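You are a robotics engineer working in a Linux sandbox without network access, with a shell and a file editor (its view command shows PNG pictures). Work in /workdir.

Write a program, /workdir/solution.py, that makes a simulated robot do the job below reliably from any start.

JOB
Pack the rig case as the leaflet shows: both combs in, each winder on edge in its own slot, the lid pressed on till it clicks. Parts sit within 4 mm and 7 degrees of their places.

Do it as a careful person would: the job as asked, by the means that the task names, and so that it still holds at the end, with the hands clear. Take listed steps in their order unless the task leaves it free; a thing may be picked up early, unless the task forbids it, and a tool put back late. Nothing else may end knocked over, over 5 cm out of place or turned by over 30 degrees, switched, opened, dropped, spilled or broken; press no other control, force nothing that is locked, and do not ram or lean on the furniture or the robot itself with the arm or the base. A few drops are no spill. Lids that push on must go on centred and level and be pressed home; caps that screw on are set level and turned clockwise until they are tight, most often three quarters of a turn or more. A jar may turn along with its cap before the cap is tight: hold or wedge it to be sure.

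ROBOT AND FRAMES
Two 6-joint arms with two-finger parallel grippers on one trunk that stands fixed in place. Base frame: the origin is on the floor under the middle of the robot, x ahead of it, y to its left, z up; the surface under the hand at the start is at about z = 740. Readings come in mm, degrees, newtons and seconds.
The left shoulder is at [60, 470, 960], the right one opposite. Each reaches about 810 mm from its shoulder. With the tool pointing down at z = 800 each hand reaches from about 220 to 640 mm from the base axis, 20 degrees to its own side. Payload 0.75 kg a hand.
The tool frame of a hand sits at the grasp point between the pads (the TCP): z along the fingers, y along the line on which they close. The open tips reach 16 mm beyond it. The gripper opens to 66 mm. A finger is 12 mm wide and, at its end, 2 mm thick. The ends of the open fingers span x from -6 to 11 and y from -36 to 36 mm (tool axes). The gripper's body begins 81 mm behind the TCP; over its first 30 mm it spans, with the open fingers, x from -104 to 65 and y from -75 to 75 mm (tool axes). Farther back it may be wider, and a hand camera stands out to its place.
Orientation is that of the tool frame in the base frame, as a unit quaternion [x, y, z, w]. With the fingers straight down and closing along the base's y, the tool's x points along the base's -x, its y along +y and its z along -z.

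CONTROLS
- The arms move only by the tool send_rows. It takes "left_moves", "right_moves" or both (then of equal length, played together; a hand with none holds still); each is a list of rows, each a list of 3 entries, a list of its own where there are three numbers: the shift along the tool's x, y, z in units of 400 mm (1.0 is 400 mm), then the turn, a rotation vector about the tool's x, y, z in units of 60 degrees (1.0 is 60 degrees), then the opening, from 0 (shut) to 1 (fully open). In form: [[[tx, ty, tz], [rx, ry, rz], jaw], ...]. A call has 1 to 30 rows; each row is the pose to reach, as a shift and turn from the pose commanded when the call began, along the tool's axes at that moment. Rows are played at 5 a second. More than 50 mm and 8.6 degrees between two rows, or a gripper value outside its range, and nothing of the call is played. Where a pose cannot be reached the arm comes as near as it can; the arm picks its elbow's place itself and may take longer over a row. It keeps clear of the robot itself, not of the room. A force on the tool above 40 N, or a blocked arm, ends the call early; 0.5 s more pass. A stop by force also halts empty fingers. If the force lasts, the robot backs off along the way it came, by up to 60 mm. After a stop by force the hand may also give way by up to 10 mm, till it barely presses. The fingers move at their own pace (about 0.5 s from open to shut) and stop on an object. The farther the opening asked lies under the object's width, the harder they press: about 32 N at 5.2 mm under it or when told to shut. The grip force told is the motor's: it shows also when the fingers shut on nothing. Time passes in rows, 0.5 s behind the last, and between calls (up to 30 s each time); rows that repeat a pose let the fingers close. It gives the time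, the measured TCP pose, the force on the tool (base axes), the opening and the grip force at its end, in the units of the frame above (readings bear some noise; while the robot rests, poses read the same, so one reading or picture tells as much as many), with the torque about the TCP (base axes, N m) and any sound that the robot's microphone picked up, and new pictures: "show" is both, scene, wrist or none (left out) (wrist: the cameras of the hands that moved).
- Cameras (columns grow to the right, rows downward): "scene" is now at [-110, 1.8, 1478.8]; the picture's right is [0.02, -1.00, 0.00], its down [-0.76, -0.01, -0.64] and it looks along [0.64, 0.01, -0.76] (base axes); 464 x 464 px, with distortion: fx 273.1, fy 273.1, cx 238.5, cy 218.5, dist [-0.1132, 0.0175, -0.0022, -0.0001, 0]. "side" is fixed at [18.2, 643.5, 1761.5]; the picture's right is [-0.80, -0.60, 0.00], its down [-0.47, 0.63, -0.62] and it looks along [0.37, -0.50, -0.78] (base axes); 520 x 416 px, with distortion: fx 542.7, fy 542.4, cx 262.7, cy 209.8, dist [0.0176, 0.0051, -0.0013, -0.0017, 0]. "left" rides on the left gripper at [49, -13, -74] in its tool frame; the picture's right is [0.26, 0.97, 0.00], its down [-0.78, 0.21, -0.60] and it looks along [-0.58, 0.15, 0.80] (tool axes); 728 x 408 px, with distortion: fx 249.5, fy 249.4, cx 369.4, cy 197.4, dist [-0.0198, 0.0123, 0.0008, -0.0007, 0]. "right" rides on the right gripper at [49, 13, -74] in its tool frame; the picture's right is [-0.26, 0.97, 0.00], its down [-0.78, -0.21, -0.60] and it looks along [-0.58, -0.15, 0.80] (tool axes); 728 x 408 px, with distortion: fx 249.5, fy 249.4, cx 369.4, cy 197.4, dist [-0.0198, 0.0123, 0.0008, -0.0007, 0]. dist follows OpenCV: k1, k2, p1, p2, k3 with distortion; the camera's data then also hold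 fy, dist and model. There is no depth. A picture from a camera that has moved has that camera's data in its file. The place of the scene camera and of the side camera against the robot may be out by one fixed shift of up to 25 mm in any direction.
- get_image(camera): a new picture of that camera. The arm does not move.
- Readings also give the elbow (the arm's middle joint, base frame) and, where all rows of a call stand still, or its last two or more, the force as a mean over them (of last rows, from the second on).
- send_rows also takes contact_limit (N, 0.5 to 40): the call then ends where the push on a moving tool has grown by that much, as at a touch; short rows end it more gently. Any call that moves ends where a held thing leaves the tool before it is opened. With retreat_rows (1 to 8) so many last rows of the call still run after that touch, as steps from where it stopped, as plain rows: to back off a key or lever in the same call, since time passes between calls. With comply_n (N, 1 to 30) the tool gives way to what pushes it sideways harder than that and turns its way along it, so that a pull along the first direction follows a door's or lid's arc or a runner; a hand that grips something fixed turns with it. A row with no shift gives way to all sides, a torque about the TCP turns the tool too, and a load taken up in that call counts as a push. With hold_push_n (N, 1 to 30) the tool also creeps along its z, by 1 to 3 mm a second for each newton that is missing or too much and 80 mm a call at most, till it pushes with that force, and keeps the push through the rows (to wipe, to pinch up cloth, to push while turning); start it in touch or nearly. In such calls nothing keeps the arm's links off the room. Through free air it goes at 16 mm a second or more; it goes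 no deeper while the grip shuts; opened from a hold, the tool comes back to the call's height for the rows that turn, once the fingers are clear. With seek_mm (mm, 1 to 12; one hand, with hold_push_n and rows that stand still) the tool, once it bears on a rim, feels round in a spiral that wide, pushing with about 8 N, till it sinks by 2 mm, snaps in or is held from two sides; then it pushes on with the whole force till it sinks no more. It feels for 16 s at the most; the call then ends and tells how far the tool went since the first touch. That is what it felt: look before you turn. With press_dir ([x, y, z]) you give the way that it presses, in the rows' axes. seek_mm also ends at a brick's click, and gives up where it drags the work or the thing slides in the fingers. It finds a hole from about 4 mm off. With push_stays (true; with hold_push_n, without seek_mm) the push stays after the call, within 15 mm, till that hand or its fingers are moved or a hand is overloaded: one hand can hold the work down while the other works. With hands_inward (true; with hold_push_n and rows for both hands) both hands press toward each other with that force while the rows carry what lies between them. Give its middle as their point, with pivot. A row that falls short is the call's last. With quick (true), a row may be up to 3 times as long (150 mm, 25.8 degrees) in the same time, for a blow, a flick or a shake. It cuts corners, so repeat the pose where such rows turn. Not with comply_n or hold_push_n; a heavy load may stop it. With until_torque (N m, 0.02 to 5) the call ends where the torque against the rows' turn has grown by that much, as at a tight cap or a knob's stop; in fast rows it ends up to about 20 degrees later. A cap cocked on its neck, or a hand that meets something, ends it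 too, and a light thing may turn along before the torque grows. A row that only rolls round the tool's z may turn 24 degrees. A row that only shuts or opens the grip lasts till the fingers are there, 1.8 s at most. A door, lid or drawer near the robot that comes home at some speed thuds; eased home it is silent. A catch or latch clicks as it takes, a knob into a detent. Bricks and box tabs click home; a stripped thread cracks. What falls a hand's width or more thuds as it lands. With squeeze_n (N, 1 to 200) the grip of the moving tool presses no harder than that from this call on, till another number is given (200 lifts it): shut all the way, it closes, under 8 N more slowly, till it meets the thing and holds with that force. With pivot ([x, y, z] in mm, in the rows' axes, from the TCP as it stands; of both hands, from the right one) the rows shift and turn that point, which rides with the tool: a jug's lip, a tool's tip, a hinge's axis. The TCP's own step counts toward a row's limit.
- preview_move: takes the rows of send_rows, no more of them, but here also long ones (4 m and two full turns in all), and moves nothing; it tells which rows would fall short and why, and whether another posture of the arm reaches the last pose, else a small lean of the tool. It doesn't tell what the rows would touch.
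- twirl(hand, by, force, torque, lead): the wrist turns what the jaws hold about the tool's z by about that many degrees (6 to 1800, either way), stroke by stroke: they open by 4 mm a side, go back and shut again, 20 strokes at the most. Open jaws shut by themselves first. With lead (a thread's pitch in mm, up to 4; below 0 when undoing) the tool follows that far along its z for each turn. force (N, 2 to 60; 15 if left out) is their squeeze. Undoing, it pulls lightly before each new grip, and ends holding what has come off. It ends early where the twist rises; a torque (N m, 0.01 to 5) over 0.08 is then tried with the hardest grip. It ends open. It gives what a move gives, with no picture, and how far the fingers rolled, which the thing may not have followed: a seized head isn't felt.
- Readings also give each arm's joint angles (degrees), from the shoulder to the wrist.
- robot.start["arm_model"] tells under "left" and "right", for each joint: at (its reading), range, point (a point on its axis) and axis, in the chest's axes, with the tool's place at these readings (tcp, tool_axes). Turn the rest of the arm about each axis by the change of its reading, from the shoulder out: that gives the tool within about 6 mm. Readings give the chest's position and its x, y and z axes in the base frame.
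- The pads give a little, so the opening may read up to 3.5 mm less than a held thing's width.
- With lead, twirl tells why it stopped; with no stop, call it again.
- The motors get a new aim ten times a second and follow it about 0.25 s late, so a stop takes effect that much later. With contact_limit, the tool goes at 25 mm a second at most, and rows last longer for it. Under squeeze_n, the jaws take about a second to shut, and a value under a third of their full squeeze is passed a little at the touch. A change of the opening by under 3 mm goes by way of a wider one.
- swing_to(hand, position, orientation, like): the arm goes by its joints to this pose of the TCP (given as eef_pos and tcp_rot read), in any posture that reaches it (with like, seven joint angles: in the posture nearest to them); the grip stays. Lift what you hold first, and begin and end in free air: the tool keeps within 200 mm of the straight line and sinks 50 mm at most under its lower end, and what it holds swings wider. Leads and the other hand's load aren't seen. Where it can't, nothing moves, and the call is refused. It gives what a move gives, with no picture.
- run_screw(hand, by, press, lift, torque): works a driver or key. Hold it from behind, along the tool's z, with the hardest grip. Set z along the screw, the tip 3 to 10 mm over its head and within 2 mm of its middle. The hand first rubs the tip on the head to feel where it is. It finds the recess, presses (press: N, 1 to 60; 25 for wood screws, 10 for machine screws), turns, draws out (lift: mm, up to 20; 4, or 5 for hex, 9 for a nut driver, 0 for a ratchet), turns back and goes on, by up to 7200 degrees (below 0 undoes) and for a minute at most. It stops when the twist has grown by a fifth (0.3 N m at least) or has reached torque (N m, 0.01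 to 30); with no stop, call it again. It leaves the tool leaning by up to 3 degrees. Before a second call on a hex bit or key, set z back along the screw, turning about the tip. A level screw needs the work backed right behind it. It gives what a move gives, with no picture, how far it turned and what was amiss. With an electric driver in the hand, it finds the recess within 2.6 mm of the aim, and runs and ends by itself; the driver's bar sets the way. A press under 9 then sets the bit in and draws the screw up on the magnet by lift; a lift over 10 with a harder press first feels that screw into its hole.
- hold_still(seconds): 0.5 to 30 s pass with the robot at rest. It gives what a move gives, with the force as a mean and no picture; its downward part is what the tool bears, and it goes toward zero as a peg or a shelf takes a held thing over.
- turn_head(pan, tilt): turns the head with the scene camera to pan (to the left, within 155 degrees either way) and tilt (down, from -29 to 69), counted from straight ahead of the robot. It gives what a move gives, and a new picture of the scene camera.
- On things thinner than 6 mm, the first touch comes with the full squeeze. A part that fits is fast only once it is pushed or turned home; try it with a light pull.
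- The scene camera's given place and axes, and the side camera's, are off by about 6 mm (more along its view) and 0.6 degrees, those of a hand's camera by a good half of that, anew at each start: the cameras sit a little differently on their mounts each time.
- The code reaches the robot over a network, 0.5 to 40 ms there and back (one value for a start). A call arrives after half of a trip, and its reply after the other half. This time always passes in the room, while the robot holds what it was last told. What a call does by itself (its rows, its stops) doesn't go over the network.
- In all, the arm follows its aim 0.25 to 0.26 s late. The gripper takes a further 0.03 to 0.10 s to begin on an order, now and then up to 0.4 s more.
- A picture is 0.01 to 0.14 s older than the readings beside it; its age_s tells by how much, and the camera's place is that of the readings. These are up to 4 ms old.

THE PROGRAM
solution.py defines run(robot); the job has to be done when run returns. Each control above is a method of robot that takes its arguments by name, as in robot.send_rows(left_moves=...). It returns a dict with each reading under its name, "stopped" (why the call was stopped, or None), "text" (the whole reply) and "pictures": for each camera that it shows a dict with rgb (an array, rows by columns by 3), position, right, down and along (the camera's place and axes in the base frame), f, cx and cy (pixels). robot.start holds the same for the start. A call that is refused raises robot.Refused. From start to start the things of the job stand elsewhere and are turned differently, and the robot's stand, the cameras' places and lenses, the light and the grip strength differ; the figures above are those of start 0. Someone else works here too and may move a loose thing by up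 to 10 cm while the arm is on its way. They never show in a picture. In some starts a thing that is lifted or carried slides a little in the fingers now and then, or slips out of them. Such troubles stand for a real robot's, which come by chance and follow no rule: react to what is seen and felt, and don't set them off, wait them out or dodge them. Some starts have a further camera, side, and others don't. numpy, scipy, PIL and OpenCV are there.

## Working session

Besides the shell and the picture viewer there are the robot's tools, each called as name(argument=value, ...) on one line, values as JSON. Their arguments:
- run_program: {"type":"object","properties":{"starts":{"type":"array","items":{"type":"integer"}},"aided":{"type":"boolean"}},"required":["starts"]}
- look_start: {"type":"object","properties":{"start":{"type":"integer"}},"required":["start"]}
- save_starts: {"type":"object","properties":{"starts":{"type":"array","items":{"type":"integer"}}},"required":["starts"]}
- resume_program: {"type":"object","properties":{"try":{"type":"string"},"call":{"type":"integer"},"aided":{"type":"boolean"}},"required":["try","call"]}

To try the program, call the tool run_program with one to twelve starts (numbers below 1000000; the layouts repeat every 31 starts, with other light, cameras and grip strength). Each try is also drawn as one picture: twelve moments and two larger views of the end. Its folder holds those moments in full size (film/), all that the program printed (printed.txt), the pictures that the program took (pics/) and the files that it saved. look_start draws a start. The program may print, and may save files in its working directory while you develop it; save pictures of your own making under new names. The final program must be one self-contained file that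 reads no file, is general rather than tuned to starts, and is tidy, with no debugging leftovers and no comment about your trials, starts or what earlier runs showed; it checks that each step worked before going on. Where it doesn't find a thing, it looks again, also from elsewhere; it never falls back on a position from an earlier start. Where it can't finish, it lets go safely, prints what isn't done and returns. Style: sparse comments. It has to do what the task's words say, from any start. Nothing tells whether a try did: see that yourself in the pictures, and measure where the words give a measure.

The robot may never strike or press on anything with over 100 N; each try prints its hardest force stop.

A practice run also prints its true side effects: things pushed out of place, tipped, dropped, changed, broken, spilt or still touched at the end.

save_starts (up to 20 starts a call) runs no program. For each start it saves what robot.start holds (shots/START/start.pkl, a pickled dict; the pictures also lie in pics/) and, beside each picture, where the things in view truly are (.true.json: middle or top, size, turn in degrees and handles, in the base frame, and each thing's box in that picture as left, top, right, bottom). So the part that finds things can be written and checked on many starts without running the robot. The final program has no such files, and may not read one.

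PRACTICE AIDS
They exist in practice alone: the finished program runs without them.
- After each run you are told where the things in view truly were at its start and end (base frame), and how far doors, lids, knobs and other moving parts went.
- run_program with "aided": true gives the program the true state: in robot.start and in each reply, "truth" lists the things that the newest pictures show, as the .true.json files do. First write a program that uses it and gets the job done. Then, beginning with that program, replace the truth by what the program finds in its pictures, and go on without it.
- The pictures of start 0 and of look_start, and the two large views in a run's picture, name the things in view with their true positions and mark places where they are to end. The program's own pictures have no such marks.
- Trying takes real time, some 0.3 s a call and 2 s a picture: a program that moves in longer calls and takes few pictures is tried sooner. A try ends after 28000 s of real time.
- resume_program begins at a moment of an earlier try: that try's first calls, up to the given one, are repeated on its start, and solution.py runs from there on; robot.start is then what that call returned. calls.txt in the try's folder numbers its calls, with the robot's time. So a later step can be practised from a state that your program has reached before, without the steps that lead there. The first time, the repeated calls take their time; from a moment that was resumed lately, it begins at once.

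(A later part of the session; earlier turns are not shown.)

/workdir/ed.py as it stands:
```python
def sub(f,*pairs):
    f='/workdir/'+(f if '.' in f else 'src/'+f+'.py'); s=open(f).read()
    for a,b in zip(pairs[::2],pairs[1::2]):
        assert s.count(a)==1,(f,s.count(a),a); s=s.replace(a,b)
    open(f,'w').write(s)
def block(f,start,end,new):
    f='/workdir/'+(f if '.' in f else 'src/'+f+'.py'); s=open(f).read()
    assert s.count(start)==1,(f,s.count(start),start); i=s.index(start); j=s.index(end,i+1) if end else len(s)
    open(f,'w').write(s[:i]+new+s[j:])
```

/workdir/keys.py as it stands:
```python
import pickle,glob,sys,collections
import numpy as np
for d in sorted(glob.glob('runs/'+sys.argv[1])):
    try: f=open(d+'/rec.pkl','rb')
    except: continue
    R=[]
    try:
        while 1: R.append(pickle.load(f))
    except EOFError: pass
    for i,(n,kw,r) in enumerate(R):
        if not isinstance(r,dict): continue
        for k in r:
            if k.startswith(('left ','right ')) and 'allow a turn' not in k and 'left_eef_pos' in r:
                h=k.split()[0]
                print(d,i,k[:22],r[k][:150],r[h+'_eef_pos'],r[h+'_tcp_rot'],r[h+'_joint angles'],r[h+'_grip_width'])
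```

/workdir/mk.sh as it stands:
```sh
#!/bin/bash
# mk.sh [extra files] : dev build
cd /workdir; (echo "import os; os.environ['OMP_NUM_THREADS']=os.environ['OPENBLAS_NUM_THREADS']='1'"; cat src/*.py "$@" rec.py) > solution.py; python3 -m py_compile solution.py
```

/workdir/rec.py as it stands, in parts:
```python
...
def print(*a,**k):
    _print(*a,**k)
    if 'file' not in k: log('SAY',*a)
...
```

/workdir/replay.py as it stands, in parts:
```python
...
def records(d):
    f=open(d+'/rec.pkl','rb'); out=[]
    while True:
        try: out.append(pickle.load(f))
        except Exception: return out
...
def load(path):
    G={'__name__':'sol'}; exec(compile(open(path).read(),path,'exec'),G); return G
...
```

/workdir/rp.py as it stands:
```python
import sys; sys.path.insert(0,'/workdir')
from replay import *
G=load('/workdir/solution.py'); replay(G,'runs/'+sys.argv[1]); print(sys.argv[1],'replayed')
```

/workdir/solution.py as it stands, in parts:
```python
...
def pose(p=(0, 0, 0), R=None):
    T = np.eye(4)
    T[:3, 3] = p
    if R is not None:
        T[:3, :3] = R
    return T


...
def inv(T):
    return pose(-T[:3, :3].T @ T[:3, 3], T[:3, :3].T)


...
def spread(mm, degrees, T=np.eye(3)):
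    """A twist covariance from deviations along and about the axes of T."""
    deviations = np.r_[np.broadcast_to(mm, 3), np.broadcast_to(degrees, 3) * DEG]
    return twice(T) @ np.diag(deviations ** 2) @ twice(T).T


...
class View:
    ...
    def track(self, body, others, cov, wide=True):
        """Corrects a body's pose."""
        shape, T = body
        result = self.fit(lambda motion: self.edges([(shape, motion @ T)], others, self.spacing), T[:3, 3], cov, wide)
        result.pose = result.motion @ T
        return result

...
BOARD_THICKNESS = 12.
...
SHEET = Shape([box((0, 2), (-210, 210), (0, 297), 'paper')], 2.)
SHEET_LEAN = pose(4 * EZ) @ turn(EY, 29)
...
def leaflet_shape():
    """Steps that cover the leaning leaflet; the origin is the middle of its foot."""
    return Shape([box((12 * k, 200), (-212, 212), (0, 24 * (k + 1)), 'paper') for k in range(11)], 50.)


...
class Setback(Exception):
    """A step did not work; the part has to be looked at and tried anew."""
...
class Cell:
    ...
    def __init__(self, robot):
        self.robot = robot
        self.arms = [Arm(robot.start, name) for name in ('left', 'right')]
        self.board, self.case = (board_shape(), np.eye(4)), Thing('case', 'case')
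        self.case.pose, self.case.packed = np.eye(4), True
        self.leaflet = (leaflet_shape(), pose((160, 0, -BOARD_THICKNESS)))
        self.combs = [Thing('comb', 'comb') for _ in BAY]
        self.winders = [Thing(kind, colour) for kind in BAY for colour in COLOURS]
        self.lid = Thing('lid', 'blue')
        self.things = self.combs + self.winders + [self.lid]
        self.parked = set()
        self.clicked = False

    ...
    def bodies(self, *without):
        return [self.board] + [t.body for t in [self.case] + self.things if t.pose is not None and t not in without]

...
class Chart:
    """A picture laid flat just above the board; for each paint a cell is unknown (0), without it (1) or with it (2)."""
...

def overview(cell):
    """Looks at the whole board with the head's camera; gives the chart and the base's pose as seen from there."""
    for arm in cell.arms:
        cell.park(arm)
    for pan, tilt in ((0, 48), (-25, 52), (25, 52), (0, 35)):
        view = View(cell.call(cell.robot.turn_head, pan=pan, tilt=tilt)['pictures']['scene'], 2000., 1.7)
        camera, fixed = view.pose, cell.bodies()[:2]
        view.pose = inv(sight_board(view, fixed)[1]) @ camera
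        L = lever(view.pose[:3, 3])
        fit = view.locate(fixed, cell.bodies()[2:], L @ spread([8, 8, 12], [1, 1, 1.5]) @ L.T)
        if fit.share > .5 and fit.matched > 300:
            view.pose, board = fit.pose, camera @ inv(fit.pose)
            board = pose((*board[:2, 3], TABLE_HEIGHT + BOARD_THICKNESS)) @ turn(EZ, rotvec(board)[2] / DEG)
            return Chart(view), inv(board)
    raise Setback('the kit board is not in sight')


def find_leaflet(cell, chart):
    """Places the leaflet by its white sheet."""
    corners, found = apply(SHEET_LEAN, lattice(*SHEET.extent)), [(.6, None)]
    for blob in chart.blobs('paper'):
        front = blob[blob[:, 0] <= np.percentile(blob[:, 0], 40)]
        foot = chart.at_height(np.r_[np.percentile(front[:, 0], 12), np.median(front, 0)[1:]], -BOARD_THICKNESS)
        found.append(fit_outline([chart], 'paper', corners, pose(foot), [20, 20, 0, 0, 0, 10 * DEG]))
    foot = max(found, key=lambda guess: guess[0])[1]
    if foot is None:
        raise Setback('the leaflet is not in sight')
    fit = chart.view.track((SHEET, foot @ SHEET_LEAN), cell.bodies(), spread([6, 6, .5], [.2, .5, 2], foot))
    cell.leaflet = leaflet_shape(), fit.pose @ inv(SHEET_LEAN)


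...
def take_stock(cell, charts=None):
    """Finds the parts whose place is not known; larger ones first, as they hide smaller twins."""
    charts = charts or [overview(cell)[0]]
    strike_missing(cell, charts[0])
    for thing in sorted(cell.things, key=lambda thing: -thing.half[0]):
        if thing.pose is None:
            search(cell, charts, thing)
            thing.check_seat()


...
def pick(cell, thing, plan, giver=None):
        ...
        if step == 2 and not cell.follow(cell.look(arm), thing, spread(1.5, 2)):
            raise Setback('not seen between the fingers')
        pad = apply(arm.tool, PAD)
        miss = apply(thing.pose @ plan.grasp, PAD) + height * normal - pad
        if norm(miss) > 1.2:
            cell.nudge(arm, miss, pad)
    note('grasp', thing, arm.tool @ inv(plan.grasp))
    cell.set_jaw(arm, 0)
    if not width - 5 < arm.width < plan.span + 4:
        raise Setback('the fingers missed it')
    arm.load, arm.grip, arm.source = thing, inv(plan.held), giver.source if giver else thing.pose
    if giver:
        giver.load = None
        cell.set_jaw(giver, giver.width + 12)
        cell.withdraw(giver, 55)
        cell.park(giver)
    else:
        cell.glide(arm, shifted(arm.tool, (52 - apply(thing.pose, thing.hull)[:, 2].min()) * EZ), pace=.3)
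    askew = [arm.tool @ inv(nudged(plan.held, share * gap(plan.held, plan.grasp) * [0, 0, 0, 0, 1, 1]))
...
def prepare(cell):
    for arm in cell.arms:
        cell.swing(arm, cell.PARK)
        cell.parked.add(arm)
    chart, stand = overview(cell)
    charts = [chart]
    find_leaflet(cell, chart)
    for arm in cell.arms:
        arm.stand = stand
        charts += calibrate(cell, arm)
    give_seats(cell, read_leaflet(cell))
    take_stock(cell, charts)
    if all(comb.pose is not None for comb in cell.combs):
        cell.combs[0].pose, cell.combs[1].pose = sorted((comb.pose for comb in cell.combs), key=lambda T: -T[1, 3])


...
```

```bash
cd /workdir && python3 - <<'E'
from replay import *
R=records('runs/019_start64')
for i in range(423,428): print(i,R[i][2]['left_grip_width'],R[i][2]['left_grip_force'],R[i][2]['left_eef_pos'],R[i][2]['left_ft_force'],R[i][2]['stopped'])
E
grep "PLAN short blue" runs/015_start33/log.txt | cut -c1-200; for d in runs/01[589]*; do awk -v d=$d '/PLAN/{for(i=1;i<=NF;i++) if($i=="cost" && $(i+1)>19) print d,$0}' $d/log.txt; done | sed 's/runs.//; s/ winder//; s/goal.*//' | cut -c1-170
```

```text
423 66.0 0.1 [654.4, 180.9, 759.0] [-18.3, 11.8, 5.8] None
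424 66.0 0.0 [657.0, 179.5, 763.2] [-20.9, 13.7, 4.5] None
425 0.0 26.0 [657.5, 179.6, 763.7] [-12.1, 8.1, 3.5] None
426 9.9 0.0 [657.5, 179.5, 763.7] [-1.1, 0.2, -0.3] None
427 9.9 0.1 [656.2, 178.5, 801.8] [7.8, -3.4, -7.1] None
[432 637s] PLAN short blue winder at [163.6 351.2 -1.1] left pass cost 66.42 face 1 pad [0. 0. 3.8] pitch 40.0 skew [-4.7 2.1 -48. ] goal [-101.6 172.8 85. ] lean 45.0
[448 671s] PLAN short blue winder at [-100.9 172.3 83.6] right home cost 3.66 face 0 pad [24. -0. 8.] pitch -8.0 skew [0. 0. 0.] goal [-51.8 -68.1 21.8] lean 0.08
015_start0 [103 164s] PLAN long green at [-79. 312.2 15.3] left home cost 19.62 face 0 pad [48. 0. 8.] pitch 40.0 skew [0. 0. 0.] 
015_start33 [432 637s] PLAN short blue at [163.6 351.2 -1.1] left pass cost 66.42 face 1 pad [0. 0. 3.8] pitch 40.0 skew [-4.7 2.1 -48. ] 
015_start34 [345 510s] PLAN short green at [160.8 60.4 -8.1] left drag cost 77.73 face 1 pad [-19.2 -0.1 9.6] pitch -15.15 skew [0. 0. 0.] 
015_start34 [353 534s] PLAN short green at [161.6 227.4 -8.7] left drag cost 23.41 face 1 pad [-2.6 2.1 10.6] pitch 16.59 skew [0. 0. 0.] 
015_start6 [627 1014s] PLAN comb at [-34. -98.4 25.4] right home cost 19.99 face 0 pad [-39. 0. 1.5] pitch 8.0 skew [-0. 0. 16.] 
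018_start30 [268 395s] PLAN short yellow at [148.9 222.6 2.1] left aside cost 24.82 face 0 pad [-12. 0. 8.] pitch 32.0 skew [20. 1.4 7.9] 
018_start30 [419 604s] PLAN short green at [124.2 89.5 15.1] left aside cost 26.53 face 0 pad [24. 0. 8.] pitch 40.0 skew [-24.8 -3.5 15.7] 
019_start64 [414 603s] PLAN short blue at [163.5 351.2 -0.6] left aside cost 67.04 face 3 pad [-12. 0. 3.8] pitch 48.0 skew [-0. -0. -48.] 
019_start64 [439 659s] PLAN short blue at [163.9 351.1 -0.9] left aside cost 70.65 face 3 pad [-12. 0. 3.8] pitch 48.0 skew [-0. -0. -48.] 
019_start64 [453 693s] PLAN short blue at [163.9 351.1 -0.9] left pass cost 73.0 face 3 pad [0. 0. 3.8] pitch 40.0 skew [-4.7 2.1 -48. ] 
019_start65 [350 504s] PLAN short green at [160.2 60.1 -7.6] left drag cost 65.27 face 3 pad [13.4 -0.1 11.4] pitch -39.6 skew [0. 0. 0.] 
019_start65 [360 534s] PLAN short green at [163.6 304.7 -7.2] left drag cost 23.14 face 3 pad [-1.5 -2.7 10.8] pitch -19.4 skew [0. 0. 0.] 
019_start68 [273 382s] PLAN short yellow at [172.7 332.5 -2.2] left pass cost 19.95 face 3 pad [-12. 0. 3.8] pitch 48.0 skew [-0. -0. -24.] 
019_start86 [376 565s] PLAN short green at [148.3 97.2 3.4] left aside cost 23.04 face 0 pad [24. 0. 8.] pitch 40.0 skew [-19.9 -2.8 15.8] 
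019_start86 [424 635s] PLAN short blue at [162.5 303.3 -7.3] left drag cost 43.06 face 3 pad [4.7 -1.4 11.3] pitch -32.14 skew [0. 0. 0.] 
019_start86 [432 655s] PLAN short blue at [165.7 340.2 -5.6] left pass cost 30.63 face 3 pad [12. -0. 3.6] pitch 32.0 skew [-4.9 -1. 24. ] 
019_start87 [439 624s] PLAN short blue at [122.1 108.6 15.3] left aside cost 30.98 face 0 pad [12. 0. 8.] pitch 24.0 skew [-29.8 -4.2 15.6] 
019_start88 [393 603s] PLAN short green at [123.1 183.2 15.4] left aside cost 20.45 face 0 pad [24. 0. 8.] pitch 40.0 skew [-20. -1.4 7.9] 
019_start88 [443 678s] PLAN short blue at [157.6 -26.6 -6.9] right drag cost 22.51 face 1 pad [-13. -1.1 11.4] pitch -33.1 skew [0. 0. 0.] 
019_start89 [516 776s] PLAN short blue at [136.5 94.2 7. ] left aside cost 52.73 face 0 pad [24. 0. 12.] pitch 32.0 skew [-29.2 -8.4 31.3] 
```

View /workdir/v/a.png

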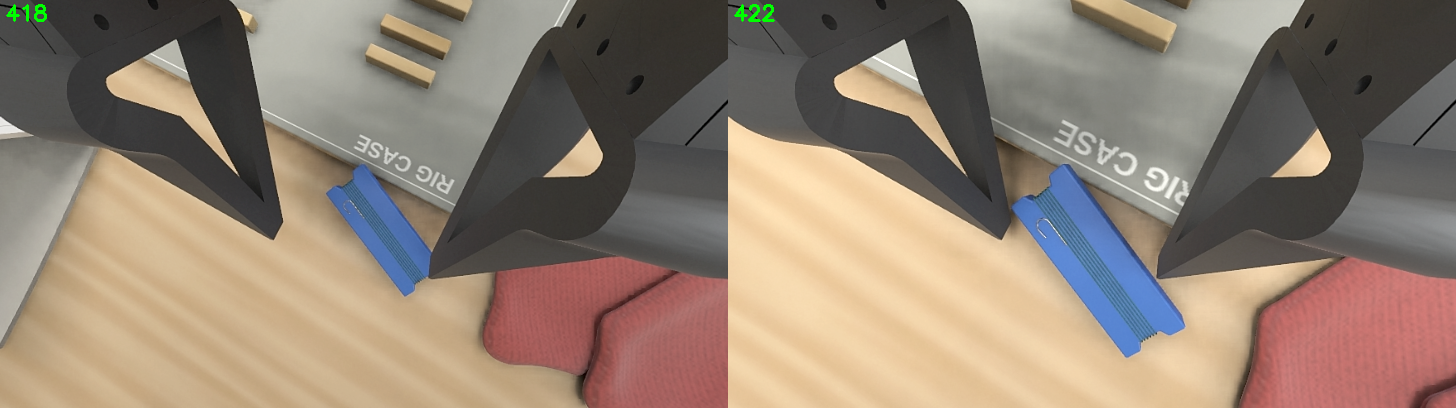

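```bash
cd /workdir && python3 - <<'E'
import json,glob
for s in (2,):
  for f in glob.glob(f'shots/{s}/pics/*scene*.true.json'):
    j=json.load(open(f)); print({k:v for k,v in j.items() if k!='things'})
    for t in j['things'][:5]+[t for t in j['things'] if 'lid' in t['name'] or 'short blue' in t['name']]: print(t)
    print([t['name'] for t in j['things']])
E
cat runs/019_start64/printed.txt | head; ls runs/019_start64
```

```text
{'time_s': 0.0}
{'name': 'slotted comb', 'centre': [311.0, -110.0, 755.0], 'size': [30.0, 139.0, 17.0], 'yaw': -178.0, 'tilt': 38, 'foot_top_z': [739.0, 771.0], 'box': [204, 282, 253, 303]}
{'name': 'long red winder', 'centre': [474.0, 157.0, 767.0], 'size': [130.0, 10.0, 30.0], 'yaw': -90.0, 'tilt': 0, 'foot_top_z': [752.0, 782.0], 'box': [110, 255, 155, 270]}
{'name': 'long yellow winder', 'centre': [520.0, 157.0, 767.0], 'size': [130.0, 10.0, 30.0], 'yaw': -90.0, 'tilt': 0, 'foot_top_z': [752.0, 782.0], 'box': [111, 244, 155, 259]}
{'name': 'long blue winder', 'centre': [344.0, 156.0, 767.0], 'size': [130.0, 10.0, 30.0], 'yaw': 121.0, 'tilt': 0, 'foot_top_z': [752.0, 782.0], 'box': [110, 282, 155, 317]}
{'name': 'long orange winder', 'centre': [652.0, 57.0, 755.0], 'size': [130.0, 10.0, 30.0], 'yaw': -90.0, 'tilt': 0, 'foot_top_z': [740.0, 770.0], 'box': [143, 214, 181, 226]}
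{'name': 'short blue winder', 'centre': [670.0, 196.0, 751.0], 'size': [83.0, 10.0, 30.0], 'yaw': -116.0, 'tilt': 101, 'foot_top_z': [740.0, 763.0], 'box': [112, 221, 137, 227]}
{'name': 'case lid', 'centre': [480.0, -444.0, 777.0], 'size': [239.0, 153.0, 50.0], 'yaw': -21.0, 'tilt': 0, 'foot_top_z': [752.0, 802.0], 'box': [289, 201, 338, 260]}
['slotted comb', 'long red winder', 'long yellow winder', 'long blue winder', 'long orange winder', 'long green winder', 'slotted comb', 'short blue winder', 'short green winder', 'short orange winder', 'short red winder', 'short yellow winder', 'case lid', 'case kit board', 'rig case', 'red boot sock']
short blue winder: the fingers missed it
short blue winder: the arm fell short
short blue winder: not where it was
The case is packed and its lid has clicked.
calls.txt
film
film.png
log.txt
pics
printed.txt
rec.pkl
solution.py
```

```bash
cd /workdir && PYTHONPATH=. python3 - <<'E'
from ed import *
sub('i_pack', """    if not width - 5 < arm.width < plan.span + 4:
""", """    if not width - 5 < arm.width < plan.span + 4:
        thing.pose = thing.pose if giver else None
""")
sub('f_cell', "self.leaflet = (leaflet_shape(), pose((160, 0, -BOARD_THICKNESS)))", "self.leaflet = None")
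sub('g_find', 'def overview(cell):\n    """Looks at the whole board with the head\'s camera; gives the chart and the base\'s pose as seen from there."""',
 'def overviews(cell):\n    """Looks at the whole board with the head, one way after another; yields each chart and the base\'s pose by it."""',
 "            return Chart(view), inv(board)\n    raise Setback('the kit board is not in sight')",
 "            yield Chart(view), inv(board)\n    raise Setback('the kit board or its leaflet is not in sight')",
 '"""Places the leaflet by its white sheet."""', '"""Places the leaflet by its white sheet; tells whether the chart shows it."""',
 """    if foot is None:
        raise Setback('the leaflet is not in sight')
    fit = chart.view.track((SHEET, foot @ SHEET_LEAN), cell.bodies(), spread([6, 6, .5], [.2, .5, 2], foot))
    cell.leaflet = leaflet_shape(), fit.pose @ inv(SHEET_LEAN)
""", """    if foot is not None:
        fit = chart.view.track((SHEET, foot @ SHEET_LEAN), cell.bodies(), spread([6, 6, .5], [.2, .5, 2], foot))
        cell.leaflet = leaflet_shape(), fit.pose @ inv(SHEET_LEAN)
    return foot is not None
""", "charts = charts or [overview(cell)[0]]", "charts = charts or [next(overviews(cell))[0]]")
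sub('j_run', """    chart, stand = overview(cell)
    charts = [chart]
    find_leaflet(cell, chart)
""", """    chart, stand = next(sight for sight in overviews(cell) if find_leaflet(cell, sight[0]))
    charts = [chart]
""")
E
grep -n "overview" src/*.py res.py; python3 final.py; ./mk.sh; export OMP_NUM_THREADS=1; LOGF=/tmp/b.log python3 rp.py 018_start14
```

```text
src/g_find.py:128:def overviews(cell):
src/g_find.py:257:    charts = charts or [next(overviews(cell))[0]]
src/j_run.py:35:    chart, stand = next(sight for sight in overviews(cell) if find_leaflet(cell, sight[0]))
unused ['_', '__init__', '__len__', 'run']
long [] lines 1896 False
comb: slipped out of the fingers
The case is packed and its lid has clicked.
018_start14 replayed
```

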